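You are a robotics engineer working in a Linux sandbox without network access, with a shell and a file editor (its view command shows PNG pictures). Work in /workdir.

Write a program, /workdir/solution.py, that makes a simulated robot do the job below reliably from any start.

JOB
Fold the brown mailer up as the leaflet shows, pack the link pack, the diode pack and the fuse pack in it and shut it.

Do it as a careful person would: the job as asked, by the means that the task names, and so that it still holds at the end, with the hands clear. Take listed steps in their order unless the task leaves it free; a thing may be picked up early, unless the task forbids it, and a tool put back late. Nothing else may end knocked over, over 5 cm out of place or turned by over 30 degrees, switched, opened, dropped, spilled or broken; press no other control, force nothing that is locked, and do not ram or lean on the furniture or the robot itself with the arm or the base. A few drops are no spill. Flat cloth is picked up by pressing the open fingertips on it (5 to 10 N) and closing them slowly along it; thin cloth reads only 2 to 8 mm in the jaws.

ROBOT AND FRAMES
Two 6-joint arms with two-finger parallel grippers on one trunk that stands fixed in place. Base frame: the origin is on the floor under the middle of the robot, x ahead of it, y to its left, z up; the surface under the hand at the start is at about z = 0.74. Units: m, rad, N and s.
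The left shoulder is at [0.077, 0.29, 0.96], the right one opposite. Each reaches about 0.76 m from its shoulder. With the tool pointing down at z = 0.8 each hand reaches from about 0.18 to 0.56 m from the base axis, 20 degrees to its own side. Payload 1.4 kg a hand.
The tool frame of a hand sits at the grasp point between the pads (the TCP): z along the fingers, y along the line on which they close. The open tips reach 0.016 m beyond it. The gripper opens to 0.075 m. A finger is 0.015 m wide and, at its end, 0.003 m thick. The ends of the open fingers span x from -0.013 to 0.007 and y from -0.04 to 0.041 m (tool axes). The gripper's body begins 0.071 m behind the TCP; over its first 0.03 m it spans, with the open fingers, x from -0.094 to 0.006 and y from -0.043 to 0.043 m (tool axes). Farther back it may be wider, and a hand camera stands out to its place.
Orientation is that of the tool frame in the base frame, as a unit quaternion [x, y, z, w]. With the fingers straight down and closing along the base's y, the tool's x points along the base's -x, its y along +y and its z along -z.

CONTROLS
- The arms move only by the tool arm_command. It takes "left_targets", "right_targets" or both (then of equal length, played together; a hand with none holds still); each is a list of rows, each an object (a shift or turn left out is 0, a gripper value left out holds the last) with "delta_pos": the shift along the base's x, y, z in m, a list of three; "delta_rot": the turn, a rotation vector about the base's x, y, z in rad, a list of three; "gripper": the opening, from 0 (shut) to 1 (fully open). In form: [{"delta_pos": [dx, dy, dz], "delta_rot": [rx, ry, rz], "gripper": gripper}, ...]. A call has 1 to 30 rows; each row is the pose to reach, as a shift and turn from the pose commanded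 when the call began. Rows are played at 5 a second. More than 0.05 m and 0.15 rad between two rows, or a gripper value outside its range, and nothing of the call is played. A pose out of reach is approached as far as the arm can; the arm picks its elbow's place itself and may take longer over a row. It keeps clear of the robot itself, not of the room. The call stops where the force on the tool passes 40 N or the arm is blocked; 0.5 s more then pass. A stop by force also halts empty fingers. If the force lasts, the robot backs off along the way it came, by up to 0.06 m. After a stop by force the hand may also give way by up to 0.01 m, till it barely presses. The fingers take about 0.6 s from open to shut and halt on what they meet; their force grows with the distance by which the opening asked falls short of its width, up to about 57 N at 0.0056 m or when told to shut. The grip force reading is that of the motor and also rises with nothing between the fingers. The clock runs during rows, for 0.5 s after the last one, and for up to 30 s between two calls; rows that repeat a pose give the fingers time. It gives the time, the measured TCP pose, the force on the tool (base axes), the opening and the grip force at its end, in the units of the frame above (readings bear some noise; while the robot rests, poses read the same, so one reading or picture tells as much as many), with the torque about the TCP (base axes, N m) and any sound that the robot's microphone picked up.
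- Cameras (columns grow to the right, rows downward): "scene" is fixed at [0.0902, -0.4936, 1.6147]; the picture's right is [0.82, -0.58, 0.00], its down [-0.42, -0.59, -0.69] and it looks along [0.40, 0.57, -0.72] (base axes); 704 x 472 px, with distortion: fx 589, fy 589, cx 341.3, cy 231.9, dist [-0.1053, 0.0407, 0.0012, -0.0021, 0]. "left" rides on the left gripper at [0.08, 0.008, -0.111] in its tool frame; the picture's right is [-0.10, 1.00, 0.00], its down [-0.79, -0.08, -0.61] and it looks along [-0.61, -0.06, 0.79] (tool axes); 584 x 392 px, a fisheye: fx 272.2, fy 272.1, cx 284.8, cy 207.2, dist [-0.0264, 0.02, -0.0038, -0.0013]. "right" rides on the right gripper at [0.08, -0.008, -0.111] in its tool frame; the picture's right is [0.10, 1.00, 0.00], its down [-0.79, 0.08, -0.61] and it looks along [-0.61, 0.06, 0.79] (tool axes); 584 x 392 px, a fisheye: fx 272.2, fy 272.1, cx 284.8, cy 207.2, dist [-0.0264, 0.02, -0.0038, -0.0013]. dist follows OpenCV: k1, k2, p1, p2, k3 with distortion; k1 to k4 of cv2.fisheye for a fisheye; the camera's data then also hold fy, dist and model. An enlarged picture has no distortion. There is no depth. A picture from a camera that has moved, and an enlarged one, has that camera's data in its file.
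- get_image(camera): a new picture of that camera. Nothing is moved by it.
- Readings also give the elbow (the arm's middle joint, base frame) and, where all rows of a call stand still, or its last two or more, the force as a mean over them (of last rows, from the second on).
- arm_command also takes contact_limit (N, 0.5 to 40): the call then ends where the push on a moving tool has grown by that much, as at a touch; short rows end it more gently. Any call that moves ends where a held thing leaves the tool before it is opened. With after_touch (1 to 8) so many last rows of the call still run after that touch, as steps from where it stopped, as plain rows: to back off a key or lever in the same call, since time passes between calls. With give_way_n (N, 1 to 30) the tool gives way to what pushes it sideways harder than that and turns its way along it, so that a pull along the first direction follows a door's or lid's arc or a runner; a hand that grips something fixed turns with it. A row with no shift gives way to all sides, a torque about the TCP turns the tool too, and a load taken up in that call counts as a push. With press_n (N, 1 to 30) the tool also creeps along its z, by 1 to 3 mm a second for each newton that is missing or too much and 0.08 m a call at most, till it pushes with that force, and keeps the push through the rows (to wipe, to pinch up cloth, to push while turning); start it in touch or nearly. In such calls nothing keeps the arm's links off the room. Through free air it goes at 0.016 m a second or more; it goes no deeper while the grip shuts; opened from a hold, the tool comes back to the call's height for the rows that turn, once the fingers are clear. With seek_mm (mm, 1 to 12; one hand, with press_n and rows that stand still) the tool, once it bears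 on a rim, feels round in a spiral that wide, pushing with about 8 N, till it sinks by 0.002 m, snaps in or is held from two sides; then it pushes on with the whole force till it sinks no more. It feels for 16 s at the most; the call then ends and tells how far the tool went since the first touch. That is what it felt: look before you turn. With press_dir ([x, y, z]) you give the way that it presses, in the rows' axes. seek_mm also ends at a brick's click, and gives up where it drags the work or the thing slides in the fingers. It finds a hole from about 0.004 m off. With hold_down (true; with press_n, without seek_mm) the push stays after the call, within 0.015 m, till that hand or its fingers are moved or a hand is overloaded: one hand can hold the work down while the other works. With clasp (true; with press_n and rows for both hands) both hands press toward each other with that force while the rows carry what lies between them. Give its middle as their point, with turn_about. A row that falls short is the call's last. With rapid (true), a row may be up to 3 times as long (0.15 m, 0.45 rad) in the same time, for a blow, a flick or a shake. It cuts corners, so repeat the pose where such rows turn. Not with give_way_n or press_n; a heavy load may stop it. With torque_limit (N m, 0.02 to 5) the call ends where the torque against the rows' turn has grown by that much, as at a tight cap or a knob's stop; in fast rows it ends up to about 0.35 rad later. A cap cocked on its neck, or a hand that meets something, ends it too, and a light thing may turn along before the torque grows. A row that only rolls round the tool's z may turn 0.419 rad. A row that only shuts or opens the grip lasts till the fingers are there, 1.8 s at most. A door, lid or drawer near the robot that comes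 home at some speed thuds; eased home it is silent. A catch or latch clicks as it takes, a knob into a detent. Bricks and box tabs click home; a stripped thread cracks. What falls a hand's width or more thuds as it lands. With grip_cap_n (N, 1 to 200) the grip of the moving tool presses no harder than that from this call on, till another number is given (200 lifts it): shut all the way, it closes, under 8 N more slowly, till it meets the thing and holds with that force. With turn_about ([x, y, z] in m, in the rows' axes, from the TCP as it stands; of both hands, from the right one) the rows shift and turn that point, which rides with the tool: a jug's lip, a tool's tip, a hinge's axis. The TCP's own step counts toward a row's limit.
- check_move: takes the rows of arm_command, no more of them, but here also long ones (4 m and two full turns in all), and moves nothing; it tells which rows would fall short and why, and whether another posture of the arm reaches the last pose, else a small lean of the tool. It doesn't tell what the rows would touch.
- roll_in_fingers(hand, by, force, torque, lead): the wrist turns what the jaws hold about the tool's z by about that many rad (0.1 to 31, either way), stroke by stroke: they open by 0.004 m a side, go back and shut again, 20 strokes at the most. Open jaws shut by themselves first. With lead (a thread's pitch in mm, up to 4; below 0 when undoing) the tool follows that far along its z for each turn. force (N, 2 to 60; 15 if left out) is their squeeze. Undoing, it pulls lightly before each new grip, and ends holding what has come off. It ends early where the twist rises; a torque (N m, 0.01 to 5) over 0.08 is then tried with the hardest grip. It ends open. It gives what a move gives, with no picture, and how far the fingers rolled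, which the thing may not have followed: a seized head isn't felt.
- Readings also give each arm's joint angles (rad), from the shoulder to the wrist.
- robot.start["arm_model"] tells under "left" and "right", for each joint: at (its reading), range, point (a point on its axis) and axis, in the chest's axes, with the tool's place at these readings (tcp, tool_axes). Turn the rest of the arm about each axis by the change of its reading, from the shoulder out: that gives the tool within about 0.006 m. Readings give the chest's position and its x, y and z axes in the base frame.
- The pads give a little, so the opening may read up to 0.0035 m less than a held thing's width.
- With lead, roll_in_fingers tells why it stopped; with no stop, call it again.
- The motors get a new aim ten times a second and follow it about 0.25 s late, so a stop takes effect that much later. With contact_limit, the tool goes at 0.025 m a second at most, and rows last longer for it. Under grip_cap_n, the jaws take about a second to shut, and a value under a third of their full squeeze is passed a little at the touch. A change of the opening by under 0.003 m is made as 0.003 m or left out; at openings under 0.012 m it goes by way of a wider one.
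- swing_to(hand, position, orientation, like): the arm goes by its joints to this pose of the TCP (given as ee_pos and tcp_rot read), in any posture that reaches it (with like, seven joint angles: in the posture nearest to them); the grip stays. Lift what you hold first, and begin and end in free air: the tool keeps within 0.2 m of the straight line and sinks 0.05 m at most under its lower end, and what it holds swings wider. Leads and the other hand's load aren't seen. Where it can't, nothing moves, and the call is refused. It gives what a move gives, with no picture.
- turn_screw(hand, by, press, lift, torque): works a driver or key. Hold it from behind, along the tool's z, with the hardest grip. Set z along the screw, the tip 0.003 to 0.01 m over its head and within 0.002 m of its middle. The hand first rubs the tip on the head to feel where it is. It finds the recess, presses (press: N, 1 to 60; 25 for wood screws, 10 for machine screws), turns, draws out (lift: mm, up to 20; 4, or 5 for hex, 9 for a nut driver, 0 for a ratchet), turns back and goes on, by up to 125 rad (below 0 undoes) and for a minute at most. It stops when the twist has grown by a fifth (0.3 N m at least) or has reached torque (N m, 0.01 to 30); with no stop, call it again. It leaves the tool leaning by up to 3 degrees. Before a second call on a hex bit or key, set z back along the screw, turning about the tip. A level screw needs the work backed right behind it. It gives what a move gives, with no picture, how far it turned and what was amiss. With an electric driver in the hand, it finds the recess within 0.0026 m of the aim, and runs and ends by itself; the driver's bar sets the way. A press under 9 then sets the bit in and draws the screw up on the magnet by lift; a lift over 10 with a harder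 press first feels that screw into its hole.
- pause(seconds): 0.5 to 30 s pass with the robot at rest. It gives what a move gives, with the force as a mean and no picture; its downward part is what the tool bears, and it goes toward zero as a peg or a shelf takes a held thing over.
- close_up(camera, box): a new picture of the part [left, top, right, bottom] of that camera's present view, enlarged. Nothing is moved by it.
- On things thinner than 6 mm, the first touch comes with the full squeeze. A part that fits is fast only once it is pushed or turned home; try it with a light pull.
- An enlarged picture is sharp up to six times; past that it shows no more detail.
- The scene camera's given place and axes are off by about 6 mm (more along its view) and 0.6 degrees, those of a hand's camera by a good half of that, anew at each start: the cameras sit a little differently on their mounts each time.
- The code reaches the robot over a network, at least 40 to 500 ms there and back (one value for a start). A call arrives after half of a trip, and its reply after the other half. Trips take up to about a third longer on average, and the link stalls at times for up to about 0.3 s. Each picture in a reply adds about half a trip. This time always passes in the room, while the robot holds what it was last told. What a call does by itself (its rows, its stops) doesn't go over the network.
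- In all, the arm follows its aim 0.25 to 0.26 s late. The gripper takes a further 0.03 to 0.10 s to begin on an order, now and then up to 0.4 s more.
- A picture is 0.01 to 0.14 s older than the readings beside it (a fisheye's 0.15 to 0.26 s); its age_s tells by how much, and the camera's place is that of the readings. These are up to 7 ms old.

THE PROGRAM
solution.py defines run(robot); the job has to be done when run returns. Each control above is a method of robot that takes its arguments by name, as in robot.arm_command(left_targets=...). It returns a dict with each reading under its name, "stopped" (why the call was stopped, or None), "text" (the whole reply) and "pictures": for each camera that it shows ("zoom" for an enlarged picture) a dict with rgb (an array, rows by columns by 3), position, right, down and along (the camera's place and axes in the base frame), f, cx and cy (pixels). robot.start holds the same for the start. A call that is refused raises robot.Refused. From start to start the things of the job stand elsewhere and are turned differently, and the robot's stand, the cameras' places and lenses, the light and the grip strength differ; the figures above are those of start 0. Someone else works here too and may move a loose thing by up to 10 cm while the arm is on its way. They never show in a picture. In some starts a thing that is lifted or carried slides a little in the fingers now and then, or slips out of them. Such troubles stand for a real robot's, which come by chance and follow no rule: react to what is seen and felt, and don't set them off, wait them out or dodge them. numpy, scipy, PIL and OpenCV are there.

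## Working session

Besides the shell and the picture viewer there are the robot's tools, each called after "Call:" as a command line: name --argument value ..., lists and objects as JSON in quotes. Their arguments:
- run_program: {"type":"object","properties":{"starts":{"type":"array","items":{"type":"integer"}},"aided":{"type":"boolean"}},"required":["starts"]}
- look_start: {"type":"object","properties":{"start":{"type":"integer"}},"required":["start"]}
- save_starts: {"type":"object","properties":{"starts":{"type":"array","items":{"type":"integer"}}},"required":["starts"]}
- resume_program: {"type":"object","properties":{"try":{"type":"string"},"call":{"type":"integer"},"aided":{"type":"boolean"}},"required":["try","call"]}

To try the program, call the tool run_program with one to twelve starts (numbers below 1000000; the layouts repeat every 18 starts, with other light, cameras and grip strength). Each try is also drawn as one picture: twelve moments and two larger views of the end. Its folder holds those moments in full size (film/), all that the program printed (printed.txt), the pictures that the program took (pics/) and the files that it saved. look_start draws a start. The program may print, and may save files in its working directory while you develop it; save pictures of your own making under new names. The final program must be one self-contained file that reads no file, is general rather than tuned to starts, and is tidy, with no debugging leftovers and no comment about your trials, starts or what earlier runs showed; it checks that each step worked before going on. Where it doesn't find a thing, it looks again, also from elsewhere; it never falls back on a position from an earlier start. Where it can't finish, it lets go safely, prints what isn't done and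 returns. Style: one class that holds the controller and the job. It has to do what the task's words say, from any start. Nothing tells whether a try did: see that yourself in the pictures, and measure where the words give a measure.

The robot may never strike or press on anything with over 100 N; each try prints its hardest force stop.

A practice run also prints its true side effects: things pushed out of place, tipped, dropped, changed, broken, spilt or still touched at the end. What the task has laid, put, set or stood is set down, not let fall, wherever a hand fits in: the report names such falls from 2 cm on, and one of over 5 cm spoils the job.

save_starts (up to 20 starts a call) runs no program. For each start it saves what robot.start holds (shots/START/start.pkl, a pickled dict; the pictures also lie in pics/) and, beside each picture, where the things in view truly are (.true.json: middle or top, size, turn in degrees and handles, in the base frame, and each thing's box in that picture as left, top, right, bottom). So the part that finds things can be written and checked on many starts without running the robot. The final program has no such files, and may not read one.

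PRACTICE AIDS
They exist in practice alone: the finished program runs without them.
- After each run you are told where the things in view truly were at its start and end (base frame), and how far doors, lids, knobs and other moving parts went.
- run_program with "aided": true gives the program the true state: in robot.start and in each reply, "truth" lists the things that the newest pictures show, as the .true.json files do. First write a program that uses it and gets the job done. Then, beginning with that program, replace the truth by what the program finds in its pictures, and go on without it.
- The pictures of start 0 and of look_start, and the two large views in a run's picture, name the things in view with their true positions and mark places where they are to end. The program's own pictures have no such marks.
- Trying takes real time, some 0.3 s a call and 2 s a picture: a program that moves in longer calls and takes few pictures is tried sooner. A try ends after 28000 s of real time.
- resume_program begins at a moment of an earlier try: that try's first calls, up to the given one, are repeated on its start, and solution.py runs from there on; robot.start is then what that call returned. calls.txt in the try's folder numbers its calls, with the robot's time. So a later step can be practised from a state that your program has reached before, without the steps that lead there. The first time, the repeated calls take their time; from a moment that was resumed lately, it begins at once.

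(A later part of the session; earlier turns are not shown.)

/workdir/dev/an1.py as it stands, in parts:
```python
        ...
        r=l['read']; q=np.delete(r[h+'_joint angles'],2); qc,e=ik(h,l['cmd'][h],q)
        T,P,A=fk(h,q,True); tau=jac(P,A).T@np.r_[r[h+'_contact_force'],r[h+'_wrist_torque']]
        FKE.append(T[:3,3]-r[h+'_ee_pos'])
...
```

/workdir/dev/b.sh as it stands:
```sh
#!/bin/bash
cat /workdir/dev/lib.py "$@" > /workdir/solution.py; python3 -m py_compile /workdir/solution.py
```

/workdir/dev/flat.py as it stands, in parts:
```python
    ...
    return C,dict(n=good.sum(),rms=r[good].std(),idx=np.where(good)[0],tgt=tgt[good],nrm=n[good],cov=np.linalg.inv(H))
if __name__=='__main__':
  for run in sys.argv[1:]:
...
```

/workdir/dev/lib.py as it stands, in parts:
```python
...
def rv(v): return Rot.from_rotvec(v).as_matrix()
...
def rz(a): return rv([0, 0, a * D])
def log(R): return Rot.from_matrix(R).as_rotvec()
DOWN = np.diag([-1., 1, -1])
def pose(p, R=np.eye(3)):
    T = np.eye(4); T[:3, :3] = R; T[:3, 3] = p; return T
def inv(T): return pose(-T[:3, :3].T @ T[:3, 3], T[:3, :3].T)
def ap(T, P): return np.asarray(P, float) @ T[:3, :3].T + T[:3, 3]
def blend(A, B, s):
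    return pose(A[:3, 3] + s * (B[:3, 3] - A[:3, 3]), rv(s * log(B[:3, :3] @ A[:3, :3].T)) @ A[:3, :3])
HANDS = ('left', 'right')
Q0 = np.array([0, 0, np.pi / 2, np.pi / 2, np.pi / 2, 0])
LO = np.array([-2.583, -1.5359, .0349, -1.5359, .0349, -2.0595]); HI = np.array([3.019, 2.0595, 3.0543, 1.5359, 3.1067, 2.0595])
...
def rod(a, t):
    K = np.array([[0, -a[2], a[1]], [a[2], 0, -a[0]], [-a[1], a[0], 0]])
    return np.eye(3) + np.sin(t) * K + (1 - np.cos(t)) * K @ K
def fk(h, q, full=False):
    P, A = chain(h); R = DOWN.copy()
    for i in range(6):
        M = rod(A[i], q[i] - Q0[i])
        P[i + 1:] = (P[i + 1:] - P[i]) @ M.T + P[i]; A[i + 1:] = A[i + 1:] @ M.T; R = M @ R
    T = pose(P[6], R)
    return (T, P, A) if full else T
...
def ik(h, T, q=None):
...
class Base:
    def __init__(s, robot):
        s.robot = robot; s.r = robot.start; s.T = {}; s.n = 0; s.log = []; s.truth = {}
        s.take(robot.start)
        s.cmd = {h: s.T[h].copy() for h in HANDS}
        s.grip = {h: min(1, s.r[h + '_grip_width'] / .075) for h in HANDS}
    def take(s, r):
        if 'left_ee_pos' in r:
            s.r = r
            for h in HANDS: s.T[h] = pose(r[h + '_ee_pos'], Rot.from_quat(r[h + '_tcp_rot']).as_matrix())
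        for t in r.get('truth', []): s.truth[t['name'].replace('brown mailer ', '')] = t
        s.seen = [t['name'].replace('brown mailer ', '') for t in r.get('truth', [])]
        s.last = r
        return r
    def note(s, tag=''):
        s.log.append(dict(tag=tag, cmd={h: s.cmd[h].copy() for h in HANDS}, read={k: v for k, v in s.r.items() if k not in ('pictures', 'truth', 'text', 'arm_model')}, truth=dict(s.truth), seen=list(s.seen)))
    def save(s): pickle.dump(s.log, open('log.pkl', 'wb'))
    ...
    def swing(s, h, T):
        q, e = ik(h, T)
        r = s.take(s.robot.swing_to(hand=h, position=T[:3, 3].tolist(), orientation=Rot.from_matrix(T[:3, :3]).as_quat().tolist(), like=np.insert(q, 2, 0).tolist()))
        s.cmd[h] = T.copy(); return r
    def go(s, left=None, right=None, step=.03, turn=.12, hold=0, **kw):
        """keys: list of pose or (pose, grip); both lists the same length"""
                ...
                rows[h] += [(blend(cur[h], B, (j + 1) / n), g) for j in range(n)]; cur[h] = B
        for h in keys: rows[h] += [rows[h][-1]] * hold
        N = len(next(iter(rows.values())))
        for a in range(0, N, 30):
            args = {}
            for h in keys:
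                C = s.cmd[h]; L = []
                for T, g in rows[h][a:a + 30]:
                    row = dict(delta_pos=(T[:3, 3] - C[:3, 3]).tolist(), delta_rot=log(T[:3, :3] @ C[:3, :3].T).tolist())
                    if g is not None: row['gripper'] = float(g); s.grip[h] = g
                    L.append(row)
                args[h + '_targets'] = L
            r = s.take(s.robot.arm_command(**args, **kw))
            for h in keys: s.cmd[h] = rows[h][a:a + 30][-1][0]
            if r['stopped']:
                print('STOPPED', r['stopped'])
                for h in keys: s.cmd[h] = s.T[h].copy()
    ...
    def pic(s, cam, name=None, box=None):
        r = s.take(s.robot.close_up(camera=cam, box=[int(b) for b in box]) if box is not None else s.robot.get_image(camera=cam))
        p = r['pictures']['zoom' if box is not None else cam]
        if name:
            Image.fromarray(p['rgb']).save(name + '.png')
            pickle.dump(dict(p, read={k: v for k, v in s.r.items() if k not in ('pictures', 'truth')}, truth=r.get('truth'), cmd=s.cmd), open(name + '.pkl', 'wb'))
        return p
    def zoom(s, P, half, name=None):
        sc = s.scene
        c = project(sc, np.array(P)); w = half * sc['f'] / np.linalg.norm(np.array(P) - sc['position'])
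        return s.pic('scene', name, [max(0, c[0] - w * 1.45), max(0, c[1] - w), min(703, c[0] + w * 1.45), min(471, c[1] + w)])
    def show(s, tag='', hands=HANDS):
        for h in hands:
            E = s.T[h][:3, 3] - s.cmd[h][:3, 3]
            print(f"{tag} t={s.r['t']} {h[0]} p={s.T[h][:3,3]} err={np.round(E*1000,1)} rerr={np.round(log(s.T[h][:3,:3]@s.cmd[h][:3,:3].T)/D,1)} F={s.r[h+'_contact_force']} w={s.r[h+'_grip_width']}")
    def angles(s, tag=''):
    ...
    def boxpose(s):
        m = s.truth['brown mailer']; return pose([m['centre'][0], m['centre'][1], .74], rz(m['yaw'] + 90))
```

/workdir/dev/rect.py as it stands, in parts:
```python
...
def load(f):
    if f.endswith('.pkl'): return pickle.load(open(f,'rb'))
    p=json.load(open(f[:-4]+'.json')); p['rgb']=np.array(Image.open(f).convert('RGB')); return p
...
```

View /workdir/pics/m.png

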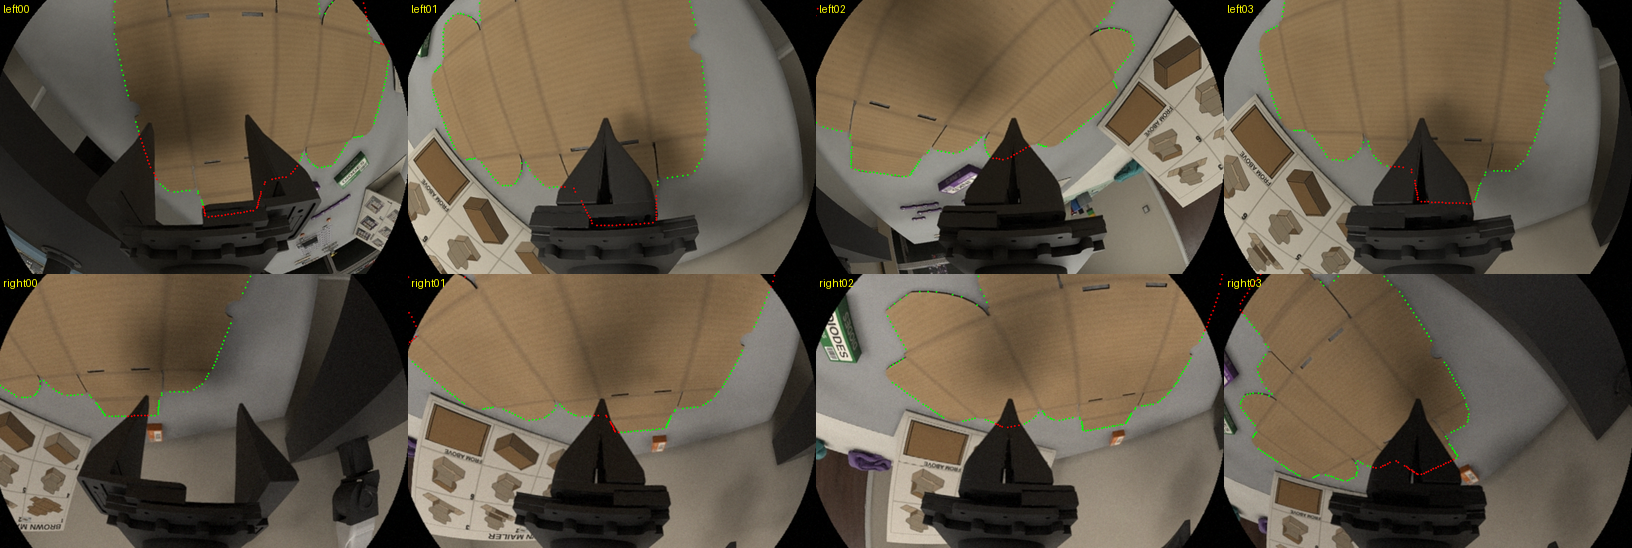

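```bash
cd /workdir; cat > dev/an2.py <<'EOF'
import sys; sys.path.insert(0,'/workdir/dev')
from lib import *
from scipy.optimize import least_squares
def grav(h,q):
    T,P,A=fk(h,q,True)
    m=[(1.2,(P[1]+P[2])/2,2),(1.0,(P[2]+P[3])/2,3),(.4,P[3],3),(.4,P[4],4),(.35,P[5],5),(.5,ap(T,[-.044,0,-.09]),6)]
    return np.array([sum(A[j]@np.cross(c-P[j],[0,0,-9.81*w]) for w,c,n in m if n>j) for j in range(6)])
for run in sys.argv[1:]:
  R=pickle.load(open(f'runs/{run}/fits.pkl','rb'))
  for h in HANDS:
    F=[r for r in R if r['h']==h]
    for r in F:
        r['q'],_=ik(h,r['T'],np.delete(r['p']['read'][h+'_joint angles'],2)); r['qc'],_=ik(h,r['p']['cmd'][h],r['q']); r['M']=inv(r['T'])@r['C0']; r['g']=grav(h,r['q'])
        r['W']=np.linalg.cholesky(np.linalg.inv(r['cov']*1+np.diag([.0002**2]*3+[.0005**2]*3))).T
    for name,use in [('off+mount+base',''),('+grav','g'),('+grav+scale','gs'),('+grav+backlash','gb'),('+grav+sin','gn'),('+grav+geom','gG'),('+grav+tool','gt'),('all','gsbn')]:
        def model(x,r):
            q=r['q']+x[:6]
            if 'g' in use: q=q+x[18:24]*r['g']
            if 's' in use: q=q+x[24:30]*(r['q']-[0,.8,1.5,.8,1.57,0])
            if 'b' in use: q=q+x[30:36]*np.tanh((r['qc']-r['q'])/.004)
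            if 'n' in use: q=q+x[24:30]*np.sin(r['q'])+x[36:42]*np.cos(r['q'])
            T=fk(h,q)
            if 'G' in use:
                _,P,A=fk(h,q,True)
                for k,j in enumerate([2,3,4]):
                    Rj=fk(h,np.r_[q[:j+1],Q0[j+1:]])[:3,:3]; w=Rj@x[24+6*k:27+6*k]; T=pose(P[j]+Rj@x[27+6*k:30+6*k]*.1,rv(w))@pose(-P[j])@T
            return pose([.4,0,.74])@pose([x[12],x[13],0],rv([0,0,x[14]]))@pose([-.4,0,-.74])@T@r['M']@pose(x[6:9],rv(x[9:12]))
        sig=np.r_[[.05]*6,[.003]*3,[.007]*3,[.001,.001,.008],[1]*3,[.01,.01,.01,.05,.05,.05],[.03]*18]
        def err(x):
            E=[inv(r['C'])@model(x,r) for r in F]; return np.array([np.r_[X[:3,3],log(X[:3,:3])] for X in E])
        sol=least_squares(lambda x:np.r_[np.concatenate([r['W']@e for r,e in zip(F,err(x))]),x/sig],np.zeros(42),x_scale=sig,loss='soft_l1',f_scale=2)
        x=sol.x; E=err(x); tip=np.array([(model(x,r)@inv(r['M'])-r['C']@inv(r['M']))[:3,3] for r in F])
        print(run,h,name,'cost',round(sol.cost),'tip mm',np.round(tip.std(0)*1000,2),'rot',np.round(E[:,3:].std(0)/D,2))
        if use in('g','gb','gs'): print('    off',np.round(x[:6]/D,2),'mount',np.round(x[6:9]*1000,1),np.round(x[9:12]/D,2),'g',x[19:24],x[24:36] if use!='g' else '')
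EOF
python3 dev/an2.py 005_start0 005_start4 | grep -v tool
```

```text
005_start0 left off+mount+base cost 336 tip mm [1.19 1.51 0.85] rot [0.26 0.33 0.22]
005_start0 left +grav cost 277 tip mm [0.97 1.47 0.8 ] rot [0.24 0.25 0.22]
    off [-0.88 -0.04 -0.16  0.01 -1.58 -2.78] mount [-2.4 -1.3  2.1] [-0.52 -0.48 -0.13] g [ 0.0002  0.0013  0.0143 -0.0073  0.    ] 
005_start0 left +grav+scale cost 249 tip mm [1.   1.35 0.82] rot [0.26 0.26 0.21]
    off [-1.12  0.17  1.55 -0.4  -1.54 -2.61] mount [-2.4 -1.8  3.1] [-0.43 -0.48 -0.13] g [-0.0014 -0.001   0.0168 -0.2891 -0.    ] [ 0.0076  0.0028 -0.0123 -0.0056 -0.1329 -0.0014  0.      0.      0.      0.      0.      0.    ]
005_start0 left +grav+backlash cost 119 tip mm [0.69 0.83 0.76] rot [0.17 0.22 0.14]
    off [-0.91 -0.63  0.21  0.13 -1.57 -2.76] mount [-2.5 -1.7  2.9] [-0.53 -0.43 -0.11] g [ 0.0009  0.0003  0.0078 -0.0085 -0.    ] [ 0.     -0.      0.      0.     -0.      0.     -0.0037 -0.0015  0.0002 -0.0032 -0.0021 -0.0004]
005_start0 left +grav+sin cost 231 tip mm [1.05 1.34 0.82] rot [0.25 0.21 0.22]
005_start0 left +grav+geom cost 216 tip mm [0.99 1.28 0.76] rot [0.24 0.22 0.19]
005_start0 left all cost 96 tip mm [0.72 0.72 0.76] rot [0.19 0.22 0.12]
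005_start0 right off+mount+base cost 263 tip mm [1.09 1.06 0.77] rot [0.19 0.17 0.25]
005_start0 right +grav cost 234 tip mm [0.99 1.06 0.74] rot [0.14 0.19 0.24]
    off [-0.52  0.6  -0.6   1.09  0.51 -1.19] mount [ 1.  -0.1  3.7] [0.03 0.11 0.06] g [-0.0002  0.0015  0.0101  0.0122  0.    ] 
005_start0 right +grav+scale cost 217 tip mm [0.98 1.04 0.73] rot [0.13 0.22 0.2 ]
    off [-0.96 -0.73 -0.17  1.14  0.49 -1.17] mount [ 1.1 -1.   4.8] [0.05 0.07 0.02] g [0.0014 0.0008 0.0113 0.037  0.    ] [ 0.0135 -0.0077  0.0006 -0.0014  0.0118  0.0001  0.      0.      0.      0.      0.      0.    ]
005_start0 right +grav+backlash cost 103 tip mm [0.44 0.57 0.53] rot [0.12 0.19 0.15]
    off [-0.51 -0.04 -0.22  1.18  0.4  -1.18] mount [ 0.9 -0.6  4.4] [-0.01  0.09 -0.  ] g [0.0007 0.0004 0.0084 0.015  0.    ] [ 0.     -0.      0.     -0.      0.      0.     -0.003  -0.0014 -0.0005 -0.0026 -0.0006 -0.0004]
005_start0 right +grav+sin cost 214 tip mm [0.99 1.03 0.7 ] rot [0.12 0.22 0.2 ]
005_start0 right +grav+geom cost 201 tip mm [0.94 1.18 0.82] rot [0.19 0.18 0.18]
005_start0 right all cost 91 tip mm [0.33 0.51 0.53] rot [0.13 0.17 0.17]
005_start4 left off+mount+base cost 332 tip mm [1.47 1.13 1.58] rot [0.39 0.36 0.16]
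005_start4 left +grav cost 286 tip mm [1.25 1.14 1.45] rot [0.33 0.32 0.16]
    off [-0.3  -0.28 -0.32  1.03  0.06 -5.74] mount [ 1.1  2.1 -0.2] [-0.43  0.06  0.12] g [ 0.001   0.0007  0.0094 -0.0002  0.    ] 
005_start4 left +grav+scale cost 276 tip mm [1.32 1.   1.56] rot [0.31 0.3  0.16]
    off [-0.24  0.2   0.43  0.54  0.02 -5.78] mount [ 0.8  2.9 -1.4] [-0.46  0.08  0.15] g [ 0.0005 -0.0014  0.0239  0.0186 -0.    ] [-0.0027  0.0058  0.0047  0.0198  0.0081 -0.0009  0.      0.      0.      0.      0.      0.    ]
005_start4 left +grav+backlash cost 212 tip mm [1.21 0.89 1.52] rot [0.3  0.32 0.12]
    off [-0.18 -0.36 -0.29  0.93  0.1  -5.7 ] mount [ 1.1  2.  -0.2] [-0.36  0.07  0.11] g [ 0.0009  0.0012  0.0113  0.0039 -0.    ] [-0.      0.      0.      0.     -0.     -0.     -0.0033  0.0002  0.0005 -0.0013 -0.0015 -0.0008]
005_start4 left +grav+sin cost 251 tip mm [1.32 0.98 1.37] rot [0.27 0.27 0.15]
005_start4 left +grav+geom cost 271 tip mm [1.18 1.01 1.41] rot [0.33 0.31 0.16]
005_start4 left all cost 190 tip mm [1.09 0.7  1.32] rot [0.26 0.27 0.14]
005_start4 right off+mount+base cost 167 tip mm [1.11 0.91 0.38] rot [0.21 0.16 0.15]
005_start4 right +grav cost 149 tip mm [0.97 0.75 0.44] rot [0.15 0.18 0.12]
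    off [ 1.53 -0.57 -0.3  -1.07  3.29 -1.37] mount [ 4.7 -1.7 -5.9] [-0.05 -0.04 -0.26] g [0.0008 0.0014 0.0065 0.0144 0.    ] 
005_start4 right +grav+scale cost 142 tip mm [0.97 0.82 0.43] rot [0.14 0.19 0.11]
    off [ 1.38 -1.62  1.24 -1.47  3.2  -1.45] mount [ 4.9 -2.  -6. ] [-0.07 -0.07 -0.3 ] g [ 0.0023 -0.0036  0.0254 -0.0093 -0.    ] [ 0.0022 -0.0135 -0.0033  0.0122 -0.0108  0.001   0.      0.      0.      0.      0.      0.    ]
005_start4 right +grav+backlash cost 54 tip mm [0.62 0.5  0.41] rot [0.16 0.18 0.07]
    off [ 1.5  -0.81 -0.18 -0.99  3.18 -1.44] mount [ 4.6 -2.1 -6.5] [-0.15 -0.05 -0.27] g [ 0.001   0.0019  0.0036  0.0146 -0.    ] [-0.      0.     -0.     -0.     -0.     -0.     -0.0033 -0.0012 -0.0007 -0.0009 -0.0015 -0.0015]
005_start4 right +grav+sin cost 133 tip mm [1.02 0.78 0.43] rot [0.14 0.19 0.11]
005_start4 right +grav+geom cost 135 tip mm [0.98 0.79 0.35] rot [0.17 0.16 0.1 ]
005_start4 right all cost 44 tip mm [0.67 0.53 0.31] rot [0.14 0.2  0.08]
```

```bash
cd /workdir
cat > dev/core.py <<'EOF'
DEAD = np.array([.006, .028, .015, .014, .015, .014]); BIAS = np.array([0, .004, .002, .001, 0, 0])
LASH = np.array([.0033, .0012, 0, .002, .0014, .0008]); FLEX = np.array([0, .0009, .001, .008, .005, 0])
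KP = np.array([80., 80, 80, 10, 10, 10])
TIP = np.array([.001, 0, .016])
def grav(T, P, A):
    m = [(1.2, (P[1] + P[2]) / 2, 2), (1.0, (P[2] + P[3]) / 2, 3), (.4, P[3], 3), (.4, P[4], 4), (.35, P[5], 5), (.5, ap(T, [-.044, 0, -.09]), 6)]
    return np.array([sum(-9.81 * w * (A[j, 0] * (c - P[j])[1] - A[j, 1] * (c - P[j])[0]) for w, c, n in m if n > j) for j in range(6)])
def hand(p, yaw=0, tx=0, ty=0, at=TIP):
    """tool pose with point `at` at p; fingers lean toward +X by tx and toward +Y by ty; camera towards 180+yaw"""
    R = rv(np.array([ty, -tx, 0]) * D) @ rz(yaw) @ DOWN
    return pose(np.array(p, float) - R @ at, R)
class Core(Base):
    def __init__(s, robot, state=None):
        Base.__init__(s, robot)
        s.off = {h: np.zeros(6) for h in HANDS}; s.qc = {h: s.q(h) for h in HANDS}
        s.aim = {h: s.T[h].copy() for h in HANDS}; s.qa = {h: s.q(h) for h in HANDS}; s.sg = {h: np.zeros(6) for h in HANDS}; s.push = {h: np.zeros(3) for h in HANDS}
        s.marks = {}
        if state: s.__dict__.update(state)
        else: s.scene = {k: v for k, v in robot.start['pictures']['scene'].items() if k != 'rgb'}
    def take(s, r):
        if r is not s.robot.start: s.n += 1
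        return Base.take(s, r)
    def mark(s, name):
        pickle.dump({k: v for k, v in s.__dict__.items() if k not in ('robot', 'last', 'log', 'r')} | {'r': {k: v for k, v in s.r.items() if k != 'pictures'}}, open(f'state_{name}.pkl', 'wb')); print('MARK', name, s.n); s.save()
    def qtrue(s, h):
        q = s.q(h); return q + s.off[h] + FLEX * grav(*fk(h, q, True)) - LASH * np.tanh((s.qc[h] - q) / .004)
    def true(s, h): return fk(h, s.qtrue(h))
    def tip(s, h, at=TIP): return ap(inv(s.B) @ s.true(h), at)
    def load(s, h):
        q = s.q(h); T, P, A = fk(h, q, True); e = s.qc[h] - q + BIAS
        tau = KP * np.sign(e) * np.maximum(0, np.abs(e) - DEAD); J = np.cross(A, ap(T, TIP) - P[:6])
        w = 1 / (KP * DEAD)
        return s.B[:3, :3].T @ np.linalg.lstsq(J * w[:, None], tau * w, rcond=None)[0]
    def jump(s, h, T):
        T = s.B @ T; q, e = ik(h, T); assert e < 1e-3, ('unreachable', h, q, e)
        s.qc[h] = q - s.off[h] - FLEX * grav(*fk(h, q, True)); s.swing(h, fk(h, s.qc[h]))
        s.qa[h] = s.qtrue(h); s.aim[h] = fk(h, s.qa[h]); s.sg[h] = np.zeros(6); s.push[h] = np.zeros(3)
    def move(s, left=None, right=None, step=.012, turn=.08, hold=1, **kw):
        keys = {h: k if isinstance(k, list) else [k] for h, k in zip(HANDS, (left, right)) if k is not None}
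        keys = {h: [(tuple(x) + (None, None))[:3] if isinstance(x, tuple) else (x, None, None) for x in k] for h, k in keys.items()}
        rows = {h: [] for h in keys}
        for i in range(len(next(iter(keys.values())))):
            goal = {h: s.B @ keys[h][i][0] for h in keys}
            n = max(max(int(np.ceil(np.linalg.norm(goal[h][:3, 3] - s.aim[h][:3, 3]) / step)), int(np.ceil(np.linalg.norm(log(goal[h][:3, :3] @ s.aim[h][:3, :3].T)) / turn)), 1) for h in keys)
            for h in keys:
                _, g, f = keys[h][i]; f = s.push[h] if f is None else s.B[:3, :3] @ np.array(f, float)
                for j in range(n):
                    u = (j + 1) / n
                    T = blend(pose(ap(s.aim[h], TIP), s.aim[h][:3, :3]), pose(ap(goal[h], TIP), goal[h][:3, :3]), u) @ pose(-TIP)
                    q, e = ik(h, T, s.qa[h]); F, P, A = fk(h, q, True)
                    if e > 1e-3: print('IK short', h, round(e, 4), q)
                    s.sg[h] = np.clip(s.sg[h] + (q - s.qa[h]) / .002, -1, 1); s.qa[h] = q
                    tau = np.cross(A, ap(F, TIP) - P[:6]) @ (s.push[h] + u * (f - s.push[h]))
                    qc = np.clip(q - s.off[h] - FLEX * grav(F, P, A) + (DEAD + LASH) * s.sg[h] - BIAS + tau / KP, LO + .01, HI - .01)
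                    rows[h].append((fk(h, qc), g)); s.qc[h] = qc
                s.aim[h] = goal[h]; s.push[h] = f
        r = s.go(**rows, step=.049, turn=.149, hold=hold, **kw)
        if r['stopped']:
            for h in keys: s.qc[h] = s.q(h); s.qa[h] = s.qtrue(h); s.aim[h] = s.true(h); s.push[h] = np.zeros(3)
        s.note('move')
        return r
    def tell(s, tag='', hands=HANDS, parts=None):
        out = f"{tag:10s}"
        for h in hands:
            out += f" {h[0]} tip={np.round(s.tip(h)*1000,1)} e={np.round((s.tip(h)-ap(inv(s.B)@s.aim[h],TIP))*1000,1)} F={np.round(s.load(h),1)}"
        m = s.truth.get('brown mailer')
        if m:
            X = inv(s.B) @ s.boxpose()
            out += f" box={np.round(X[:2,3]*1000).astype(int)},{log(X[:3,:3])[2]/D:.0f},t{m['tilt']}"
        out += ' ' + ' '.join(f"{''.join(w[0] for w in n.split()) if ' ' in n else n}={t['now']:.0f}" for n, t in s.truth.items() if 'now' in t and n in s.seen and abs(t['now']) > .5)
        print(out)
    def shot(s, name, p=(0, 0, .03), half=.11): return s.zoom(ap(s.B, p), half, name)
EOF
cat > dev/cal0.py <<'EOF'
import sys; exec(open('/workdir/dev/lib.py').read()); exec(open('/workdir/dev/core.py').read())
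from scipy.optimize import least_squares
for run in sys.argv[1:]:
    R=pickle.load(open(f'runs/{run}/fits.pkl','rb'))
    for r in R:
        h=r['h']; r['q']=np.delete(r['p']['read'][h+'_joint angles'],2); r['qc'],_=ik(h,r['p']['cmd'][h],r['q']); r['M']=inv(r['T'])@r['C0']
        r['q1']=r['q']+FLEX*grav(*fk(h,r['q'],True))-LASH*np.tanh((r['qc']-r['q'])/.004)
        r['W']=np.linalg.cholesky(np.linalg.inv(r['cov']*1+np.diag([.0004**2]*3+[.0015**2]*3))).T
    def err(x):
        o=[]
        for r in R:
            y=x[:12] if r['h']=='left' else x[12:24]
            X=inv(r['C'])@r['B']@inv(pose([x[24],x[25],0],rv([0,0,x[26]])))@inv(r['B'])@fk(r['h'],r['q1']+y[:6])@r['M']@pose(y[6:9],rv(y[9:12])); o.append(r['W']@np.r_[X[:3,3],log(X[:3,:3])])
        return np.concatenate(o)
    sig=np.r_[[.05]*6,[.004]*3,[.007]*3,[.05]*6,[.004]*3,[.007]*3,[.0005,.0005,.006]]
    sol=least_squares(lambda x:np.r_[err(x),x/sig],np.zeros(27),x_scale=sig,loss='soft_l1',f_scale=2); x=sol.x
    print(run,sol.cost); print(np.round(x[:12],4).tolist()); print(np.round(x[12:24],4).tolist()); print(x[24:])
EOF
python3 dev/cal0.py 005_start0 005_start4
```

```text
005_start0 141.38803431966898
[-0.0112, -0.0121, 0.0047, 0.0009, -0.0279, -0.0542, -0.0029, -0.0015, 0.0023, -0.0094, -0.0069, -0.0022]
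[-0.0047, -0.0032, -0.0054, 0.0194, 0.0073, -0.0238, 0.0009, -0.0001, 0.0041, -0.0002, 0.0016, 0.0001]
[-0.0029 -0.0006 -0.0005]
005_start4 212.41453919297294
[-0.0091, 0.0033, -0.016, 0.0196, 0.0032, -0.0947, 0.0015, 0.0026, -0.0006, -0.0058, 0.0005, 0.0021]
[0.0321, -0.006, -0.009, -0.0191, 0.0542, -0.0242, 0.005, -0.0017, -0.007, -0.0013, -0.0034, -0.0053]
[-0.0022  0.0014  0.0129]
```

```bash
cd /workdir; cat > dev/cal_0.py <<'EOF'
def begin(robot):
    s=Core(robot)
    s.B=s.boxpose()@pose([-.0029,-.0006,0])
    s.off={'left':np.array([-0.0112, -0.0121, 0.0047, 0.0009, -0.0279, -0.0542]),'right':np.array([-0.0047, -0.0032, -0.0054, 0.0194, 0.0073, -0.0238])}
    return s
EOF
cat > dev/e4.py <<'EOF'
def run(robot):
    s=begin(robot)
    L=lambda x,y,z:hand([x,y,z],60,0,-15); R=lambda x,y,z:hand([x,y,z],-90,15,0)
    s.jump('left',L(.03,.075,.1)); s.jump('right',R(-.135,-.05,.1))
    s.move(left=(L(.03,.075,.015),0),right=(R(-.135,-.05,.015),0),hold=3); s.tell('above')
    s.move(left=(L(.03,.075,.003),0,[0,0,-12]),right=(R(-.135,-.05,0),0,[0,0,-1]),step=.004,hold=3); s.tell('down')
    s.move(right=(R(-.1245,-.05,0),0,[4,0,-.5]),step=.003,hold=3); s.tell('edge',['right'])
    s.pic('right','r0')
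    def arc(a,r=.068): return R(-.0565-r*np.cos(a*D),-.05,r*np.sin(a*D))
    for a in [4,8,14,20,30,45]:
        s.move(right=(arc(a),0,[4*np.cos(a*D),0,0]),step=.003,hold=2); s.tell(f'arc{a}',['right'])
    s.pic('right','r1'); s.pic('left','l1'); s.shot('a1')
    s.mark('a')
EOF
dev/b.sh dev/core.py dev/cal_0.py dev/e4.py
```

```text
(no output)
```

Call:
run_program --starts '[0]' --aided true

```text
start 0: the program crashed; ended at 1 s after 1 calls; force stops 0; side effects: none; picture: runs/006_start0/film.png
truly, at the start (base frame, m): brown mailer middle [0.42, 0.045, 0.741], turned -96.0 degrees; link pack middle [0.505, -0.244, 0.748], turned 4.0 degrees; brown mailer inside top [0.424, 0.045, 0.743], turned -96.0 degrees; diode pack middle [0.607, -0.185, 0.748], turned 57.0 degrees; fuse pack middle [0.552, 0.317, 0.748], turned -154.0 degrees; brown mailer left front ear middle [0.346, 0.178, 0.741], turned to -0.0 degrees (shut 90.0, open 0.0); brown mailer front wall middle [0.332, 0.054, 0.741], turned to 0.0 degrees (shut 90.0, open 0.0); brown mailer left outer wall middle [0.434, 0.181, 0.741], turned to -0.0 degrees (shut 90.0, open 0.0); brown mailer left wall top middle [0.438, 0.216, 0.741], turned to 0.0 degrees (shut 90.0, open 0.0); brown mailer left inner wall middle [0.441, 0.251, 0.741], turned to 0.0 degrees (shut 90.0, open 0.0); brown mailer right front ear middle [0.321, -0.07, 0.741], turned to -0.0 degrees (shut 90.0, open 0.0); two-stud strip middle [0.36, -0.405, 0.745], turned -5.0 degrees; brown mailer left back ear middle [0.52, 0.161, 0.741], turned to 0.0 degrees (shut 90.0, open 0.0); brown mailer back wall middle [0.509, 0.036, 0.741], turned to -0.0 degrees (shut 90.0, open 0.0); brown mailer right outer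 wall middle [0.407, -0.09, 0.741], turned to -0.0 degrees (shut 90.0, open 0.0); three-stud strip middle [0.4, -0.35, 0.745], turned 1.0 degrees
truly, at the end (base frame, m): brown mailer middle [0.42, 0.045, 0.741], turned -96.0 degrees; link pack middle [0.505, -0.244, 0.748], turned 4.0 degrees; brown mailer inside top [0.424, 0.045, 0.743], turned -96.0 degrees; diode pack middle [0.607, -0.185, 0.748], turned 57.0 degrees; fuse pack middle [0.552, 0.317, 0.748], turned -154.0 degrees; brown mailer left outer wall middle [0.434, 0.181, 0.741], turned to -0.0 degrees (shut 90.0, open 0.0); brown mailer left back ear middle [0.52, 0.161, 0.741], turned to 0.0 degrees (shut 90.0, open 0.0); brown mailer left wall top middle [0.438, 0.216, 0.741], turned to 0.0 degrees (shut 90.0, open 0.0); brown mailer back wall middle [0.509, 0.036, 0.741], turned to -0.0 degrees (shut 90.0, open 0.0); brown mailer left front ear middle [0.346, 0.178, 0.741], turned to -0.0 degrees (shut 90.0, open 0.0); brown mailer left inner wall middle [0.441, 0.251, 0.741], turned to 0.0 degrees (shut 90.0, open 0.0); brown mailer front wall middle [0.332, 0.054, 0.741], turned to 0.0 degrees (shut 90.0, open 0.0); brown mailer left lid wing middle [0.608, 0.143, 0.741], turned to 0.0 degrees (shut 90.0, open 0.0); brown mailer lid middle [0.596, 0.027, 0.741], turned to -0.0 degrees (shut 90.0, open 0.0); brown mailer right back ear middle [0.495, -0.088, 0.741], turned to 0.0 degrees (shut 90.0, open 0.0); brown mailer right outer wall middle [0.407, -0.09, 0.741], turned to -0.0 degrees (shut 90.0, open 0.0)
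truly, parts that move: brown mailer left front ear turns from 90 (shut) to 0 (open) degrees: -0 at the start, -0 to -0 on the way, -0 at the end; brown mailer front wall turns from 90 (shut) to 0 (open) degrees: 0 at the start, 0 to 0 on the way, 0 at the end; brown mailer left outer wall turns from 90 (shut) to 0 (open) degrees: -0 at the start, -0 to -0 on the way, -0 at the end; brown mailer left wall top turns from 90 (shut) to 0 (open) degrees: 0 at the start, 0 to 0 on the way, 0 at the end; brown mailer left inner wall turns from 90 (shut) to 0 (open) degrees: 0 at the start, 0 to 0 on the way, 0 at the end; brown mailer right front ear turns from 90 (shut) to 0 (open) degrees: -0 at the start, -0 to -0 on the way, -0 at the end; brown mailer left back ear turns from 90 (shut) to 0 (open) degrees: 0 at the start, 0 to 0 on the way, 0 at the end; brown mailer back wall turns from 90 (shut) to 0 (open) degrees: -0 at the start, -0 to -0 on the way, -0 at the end
Traceback (most recent call last):
  File "solution.py", line 216, in run
    s.jump('left',L(.03,.075,.1)); s.jump('right',R(-.135,-.05,.1))
                                   ~~~~~~^^^^^^^^^^^^^^^^^^^^^^^^^^
  File "solution.py", line 170, in jump
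    T = s.B @ T; q, e = ik(h, T); assert e < 1e-3, ('unreachable', h, q, e)
                                         ^^^^^^^^
AssertionError: ('unreachable', 'right', array([0.9988, 0.2432, 2.0903, 0.6873, 1.8033, 2.0595]), np.float64(0.12294667586787562))
```

```bash
cd /workdir; cat > dev/shape.py <<'EOF'
def _m(p): return [(x, -y) for x, y in p[::-1]]
def _sym(p): return p + _m(p)
_ear = [(59.5, 100), (119, 100), (117.5, 126), (103, 152.5), (64, 152.5), (59.5, 148)]
_wing = [(123, 92), (223, 92), (204, 147), (168, 147), (145, 131), (130, 115), (124, 100)]
PANELS = {'floor': (None, None, None, _sym([(56.5, 103), (-56.5, 103)])),
          'fw': ('floor', (-56.5, 0), (0, 1), _sym([(-56.5, 100), (-121.5, 100)])),
          'bw': ('floor', (56.5, 0), (0, -1), _sym([(121.8, 100), (56.5, 100)])),
          'lid': ('bw', (121.8, 0), (0, -1), _sym([(230.5, 92), (121.8, 92)])),
          'tuck': ('lid', (230.5, 0), (0, -1), _sym([(288.5, 67.5), (285.8, 77.5), (278.5, 84.8), (268.5, 87.5), (230.5, 87.5)]))}
for _s, _k in ((1, 'l'), (-1, 'r')):
    _f = (lambda p: p) if _s > 0 else _m
    PANELS[_k + 'fe'] = ('fw', (0, 100 * _s), (_s, 0), _f([(-x, y) for x, y in _ear[::-1]]))
    PANELS[_k + 'be'] = ('bw', (0, 100 * _s), (_s, 0), _f(_ear))
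    PANELS[_k + 'ow'] = ('floor', (0, 103.2 * _s), (_s, 0), _f([(-57.5, 103.2), (57.5, 103.2), (57.5, 168.3), (-57.5, 168.3)]))
    PANELS[_k + 'wt'] = (_k + 'ow', (0, 168.3 * _s), (_s, 0), _f([(-54, 168.3), (54, 168.3), (54, 175), (-54, 175)]))
    PANELS[_k + 'iw'] = (_k + 'wt', (0, 175 * _s), (_s, 0), _f([(-54, 175), (54, 175), (51, 237.5), (-51, 237.5)]))
    PANELS[_k + 'lw'] = ('lid', (0, 92 * _s), (_s, 0), _f(_wing))
def frames(ang):
    F = {}
    for n, (par, piv, ax, poly) in PANELS.items():
        if par is None: F[n] = np.eye(4); continue
        c = np.array([piv[0], piv[1], 1.5]) / 1000; R = rod([*ax, 0], ang.get(n, 0) * D)
        F[n] = F[par] @ pose(c - R @ c, R)
    return F
def corners(n, z=1.5): return np.array([(x, y, z) for x, y in PANELS[n][3]]) / 1000
def on(ang, n, x, y, z=1.5): return ap(frames(ang)[n], np.array([x, y, z]) / 1000)
EOF
cat > dev/dry.py <<'EOF'
"""offline helpers: fake robot, clearance, viewer"""
import sys,json,os
exec(open('/workdir/dev/lib.py').read()); exec(open('/workdir/dev/core.py').read()); exec(open('/workdir/dev/shape.py').read())
from scipy.spatial import ConvexHull
def boxpts(x0,x1,y0,y1,z0,z1): return np.array([(x,y,z) for x in(x0,x1) for y in(y0,y1) for z in(z0,z1)])
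def cyl(a,b,r):
    a=np.array(a,float);b=np.array(b,float);d=(b-a)/np.linalg.norm(b-a);u=np.cross(d,[.3,.5,.81]);u/=np.linalg.norm(u);v=np.cross(d,u)
    c=np.array([r*(np.cos(t)*u+np.sin(t)*v) for t in np.arange(10)*np.pi/5]); return np.vstack([a+c,b+c])
def toolparts(g):
    w=.0375*g; out=[]
    for sg in(1,-1):
        lv=[(.016,-.005,.003),(-.01,-.027,.007),(-.035,-.05,.018),(-.052,-.085,.026),(-.066,-.094,.026)]
        for a,b in zip(lv,lv[1:]):
            out.append(np.array([(x,sg*(w+y),z) for z,x0,t in(a,b) for x in(x0,.007) for y in(0,t)]))
    out+=[boxpts(-.094,.007,-.043,.043,-.087,-.066),boxpts(-.091,-.072,-.015,.015,-.107,-.087),cyl([-.044,0,-.087],[-.044,0,-.2],.0285),cyl([-.02,0,-.121],[.08,0,-.121],.005),boxpts(.073,.101,-.016,.016,-.135,-.107)]
    return out
def armparts(h,q,g):
    T,P,A=fk(h,q,True); sg=1 if h=='left' else -1; o=A[4]*sg
    up=rod(A[2],-np.arctan2(.06,.245)*-1)@(P[3]-P[2]); up/=np.linalg.norm(up)
    return [ap(T,p) for p in toolparts(g)]+[cyl(P[4]-.008*o,P[4]+.057*o,.034),cyl(P[3]-.035*A[3],P[3]+.035*A[3],.035),cyl(P[3],P[3]-.25*up,.033),cyl(P[2]-.04*A[2],P[2]+.04*A[2],.04),cyl(P[1],P[2],.035)]
def cloud(parts,step=.008):
    out=[]
    for p in parts:
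        for tri in p[ConvexHull(p).simplices]:
            n=int(max(np.linalg.norm(tri-np.roll(tri,1,0),axis=1))/step)+1
            w=np.array([(i,j,n-i-j) for i in range(n+1) for j in range(n+1-i)])/n; out.append(w@tri)
    out=np.vstack(out); return out[np.unique(np.round(out/(step*.6)).astype(int),axis=0,return_index=True)[1]]
from scipy.spatial import cKDTree
_tc={}
def toolcloud(g,step=.003):
    k=(round(g,2),step)
    if k not in _tc: _tc[k]=cloud(toolparts(g),step)
    return _tc[k]
def armcloud(h,q,g):
    parts=armparts(h,q,g)[-5:]; c=[]
    for p in parts:
        for t in np.linspace(0,1,max(2,int(np.linalg.norm(p[0]-p[10])/.02))): c.append(p[:10]*(1-t)+p[10:]*t)
        c.append([p[:10].mean(0),p[10:].mean(0)])
    return np.vstack([ap(fk(h,q),toolcloud(g,.012))]+c)
def gap(ql,qr,gl=0,gr=0): return cKDTree(armcloud('left',ql,gl)).query(armcloud('right',qr,gr))[0].min()
def paneldist(T,g,ang):
    """distance tool(T in box frame) to each panel surface, mm"""
    C=ap(T,toolcloud(g)); F=frames(ang); out={}
    for n in PANELS:
        X=ap(inv(F[n]),C); poly=corners(n)[:,:2]; e=np.roll(poly,-1,0)-poly; nr=np.c_[e[:,1],-e[:,0]]/np.linalg.norm(e,axis=1)[:,None]
        nr*=np.sign(((poly-poly.mean(0))*nr).sum(1))[:,None]
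        d=(X[:,:2]@nr.T-(poly*nr).sum(1)).max(1); dz=np.abs(X[:,2]-.0015)-.0015
        out[n]=1000*(np.hypot(np.maximum(d,0),np.maximum(dz,0))+np.minimum(np.maximum(d,dz),0)).min()
    return out
def render(B,ang,arms,views=((180,25),(-90,15),(180,89)),size=420,half=.2,ctr=(0,0,.08),label=''):
    solids=[]
    F=frames(ang)
    for n in PANELS: solids.append((ap(F[n],np.vstack([corners(n,0),corners(n,3)])),(200,150,90)))
    for h,(q,g) in arms.items():
        for p in armparts(h,q,g)[:-2]: solids.append((ap(inv(B),p),(90,110,200) if h=='left' else (200,90,90)))
    ims=[]
    for az,el in views:
        d=-np.array([np.cos(el*D)*np.cos(az*D),np.cos(el*D)*np.sin(az*D),np.sin(el*D)]); r=np.cross(d,[0,0,1]);r/=np.linalg.norm(r);dn=np.cross(d,r)
        im=np.full((size,size,3),235,np.uint8); zb=np.full((size,size),9.); k=size/2/half
        for p,col in solids:
            H=ConvexHull(p); X=(p-ctr)@np.c_[r,dn,d]; uv=X[:,:2]*k+size/2
            for sim,eq in zip(H.simplices,H.equations):
                c=eq[:3]@d
                if c>-1e-3: continue
                t=uv[sim]; x0,y0=np.clip(np.floor(t.min(0)).astype(int),0,size); x1,y1=np.clip(np.ceil(t.max(0)).astype(int)+1,0,size)
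                if x1<=x0 or y1<=y0: continue
                m=np.zeros((y1-y0,x1-x0),np.uint8); cv2.fillConvexPoly(m,np.round((t-[x0,y0])*16).astype(np.int32),1,shift=4)
                yy,xx=np.mgrid[y0:y1,x0:x1]; z=np.clip(X[sim[0],2]-((xx-t[0,0])*(eq[:3]@r)+(yy-t[0,1])*(eq[:3]@dn))/k/c,X[sim,2].min(),X[sim,2].max())
                w=(m>0)&(z<zb[y0:y1,x0:x1]); zb[y0:y1,x0:x1][w]=z[w]; im[y0:y1,x0:x1][w]=np.array(col)*(.7+.3*(eq[:3]@[-.5,.3,.81]))
        e=(np.abs(cv2.Laplacian(zb,cv2.CV_64F))>.004); im[e]=im[e]//2
        cv2.putText(im,label,(4,14),0,.45,(0,0,0)); ims.append(im)
    return np.hstack(ims)
class Refused(Exception): pass
class Fake:
    Refused=Refused
    def __init__(s,n,truth=None):
        s.start=pickle.load(open(f'/workdir/shots/{n}/start.pkl','rb')); T={}
        for c in['scene','left','right']:
            for t in json.load(open(f'/workdir/shots/{n}/pics/000_{c}.true.json'))['things']: T[t['name']]=t
        s.truth=list(T.values()); s.start['truth']=s.truth; s.q={h:np.delete(s.start[h+'_joint angles'],2) for h in HANDS}; s.c={h:fk(h,s.q[h]) for h in HANDS}; s.qc=dict(s.q); s.g={h:1 for h in HANDS}; s.t=0; s.mingap=1
    def reply(s):
        r=dict(stopped=None,text='',t=round(s.t,1),truth=s.truth,pictures={})
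        for h in HANDS:
            T=fk(h,s.q[h]); r.update({h+'_ee_pos':T[:3,3].tolist(),h+'_tcp_rot':Rot.from_matrix(T[:3,:3]).as_quat().tolist(),h+'_joint angles':np.insert(s.q[h],2,0).tolist(),h+'_grip_width':s.g[h]*.075,h+'_contact_force':[0,0,0],h+'_wrist_torque':[0,0,0],h+'_finger_force':0})
        return r
    def goto(s,h,T):
        s.qc[h],e=ik(h,T,s.qc[h]); s.q[h]=np.clip(s.q[h],s.qc[h]+BIAS-DEAD,s.qc[h]+BIAS+DEAD)
        if e>1e-3: print('  !! unreachable',h,s.qc[h])
    def check(s):
        g=gap(s.q['left'],s.q['right'],s.g['left'],s.g['right'])
        if g<.02: print(f'  !! arm gap {g*1000:.0f} t={s.t:.1f}')
    def swing_to(s,hand,position,orientation,like=None):
        s.c[hand]=pose(position,Rot.from_quat(orientation).as_matrix()); s.qc[hand]=np.delete(like,2); s.goto(hand,s.c[hand]); s.t+=2; s.check(); return s.reply()
    def arm_command(s,left_targets=None,right_targets=None,**kw):
        rows={h:x for h,x in zip(HANDS,(left_targets,right_targets)) if x}; c0=dict(s.c); N=len(next(iter(rows.values())))
        for i in range(N):
            for h in rows:
                r=rows[h][i]; T=pose(c0[h][:3,3]+r['delta_pos'],rv(r['delta_rot'])@c0[h][:3,:3])
                assert np.linalg.norm(T[:3,3]-s.c[h][:3,3])<=.05 and np.linalg.norm(log(T[:3,:3]@s.c[h][:3,:3].T))<=.15
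                s.c[h]=T; s.goto(h,T); s.g[h]=r.get('gripper',s.g[h])
            s.t+=.2
            if i%4==3 or i==N-1: s.check()
        s.t+=.8; return s.reply()
    def pause(s,seconds): s.t+=seconds; return s.reply()
    def get_image(s,camera): r=s.reply(); r['pictures']={camera:s.start['pictures'][camera]}; return r
    def close_up(s,camera,box): r=s.reply(); r['pictures']={'zoom':s.start['pictures'][camera]}; return r
if __name__=='__main__':
    os.makedirs('/tmp/dry',exist_ok=True); os.chdir('/tmp/dry')
    ns={}; exec(open('/workdir/solution.py').read(),ns); f=Fake(int(sys.argv[1]))
    if len(sys.argv)<3: ns['Core'].tell=lambda *a,**k:None
    st=ns.get('STATE')
    if st: f.q={h:np.delete(st['r'][h+'_joint angles'],2) for h in HANDS}; f.qc=dict(st['qc']); f.c=dict(st['cmd']); f.g=dict(st['grip']); f.truth=list(st['truth'].values()); f.start=dict(f.reply(),pictures=f.start['pictures'])
    ns['run'](f); print('dry ok, t=',round(f.t))
EOF
cat > dev/r.py <<'EOF'
#!/usr/bin/env python3
"""r.py RUN MARK files... : build a solution.py that resumes from a marked state"""
import sys,pickle,base64,zlib,glob
f=glob.glob(f'/workdir/runs/{sys.argv[1]}*/state_{sys.argv[2]}.pkl')[0]; raw=open(f,'rb').read(); st=pickle.loads(raw)
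src=''.join(open('/workdir/dev/'+x).read() for x in ['lib.py','core.py','shape.py'])
src+=f"import base64,zlib\nSTATE=pickle.loads(zlib.decompress(base64.b64decode({base64.b64encode(zlib.compress(raw))!r})))\ndef begin(robot): return Core(robot,STATE)\n"
src+=''.join(open(x).read() for x in sys.argv[3:])
open('/workdir/solution.py','w').write(src); print('try',f.split('/')[-2],'call',st['n'])
EOF
chmod +x dev/r.py
sed -i 's/R=lambda x,y,z:hand(\[x,y,z\],-90,15,0)/R=lambda x,y,z:hand([x,y,z],90,15,10)/; s/-.135,-.05,/-.135,-.07,/g; s/-.1245,-.05,/-.1245,-.07,/; s/D),-.05,r/D),-.07,r/; s/hand(\[x,y,z\],60,0,-15)/hand([x,y,z],0,0,-20)/' dev/e4.py
dev/b.sh dev/core.py dev/shape.py dev/cal_0.py dev/e4.py; python3 dev/dry.py 0 v
cat > /tmp/v.py <<'EOF'
exec(open('/workdir/dev/dry.py').read().split("if __name__")[0])
B=pose([.42,.045,.74],rz(-6))
ql=ik('left',B@hand([.03,.075,.003],0,0,-20))[0]; qr=ik('right',B@hand([-.03,-.07,.04],90,15,10))[0]
print(ql,qr,gap(ql,qr))
Image.fromarray(render(B,dict(fw=120),dict(left=(ql,0),right=(qr,0)))).save('/workdir/pics/m.png')
EOF
python3 /tmp/v.py
```

```text
above      l tip=[30.  75.1 15. ] e=[-0.   0.1 -0. ] F=[-0. -0. -0.] r tip=[-135.1  -70.    15. ] e=[-0.1 -0.  -0. ] F=[ 0.  0. -0.] box=[3 1],0,t0 
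down       l tip=[ 15.4  87.1 -31.6] e=[-14.6  12.1 -34.6] F=[-0. -0. -0.] r tip=[-136.2  -72.4   -2. ] e=[-1.2 -2.4 -2. ] F=[ 0.  0. -0.] box=[3 1],0,t0 
edge       r tip=[-112.3  -70.2    4.1] e=[12.2 -0.2  4.1] F=[ 0.  0. -0.] box=[3 1],0,t0 
arc4       r tip=[-109.4  -65.5   10.6] e=[14.9  4.5  5.9] F=[-0. -0.  0.] box=[3 1],0,t0 
arc8       r tip=[-107.4  -62.4   15.9] e=[16.4  7.6  6.4] F=[-0. -0.  0.] box=[3 1],0,t0 
arc14      r tip=[-106.1  -62.7   22.8] e=[16.4  7.3  6.4] F=[-0. -0.  0.] box=[3 1],0,t0 
arc20      r tip=[-104.1  -63.2   29.6] e=[16.3  6.8  6.3] F=[-0. -0.  0.] box=[3 1],0,t0 
arc30      r tip=[-99.1 -64.5  40.3] e=[16.3  5.5  6.3] F=[-0. -0.  0.] box=[3 1],0,t0 
arc45      r tip=[-89.1 -66.8  54. ] e=[15.5  3.2  5.9] F=[-0. -0.  0.] box=[3 1],0,t0 
MARK a 15
dry ok, t= 23
[0.2741 0.9804 1.321  0.7789 1.2269 0.18  ] [ 0.8203  0.6279  1.7802  0.4355  1.6733 -0.6612] 0.07888269767815462
```

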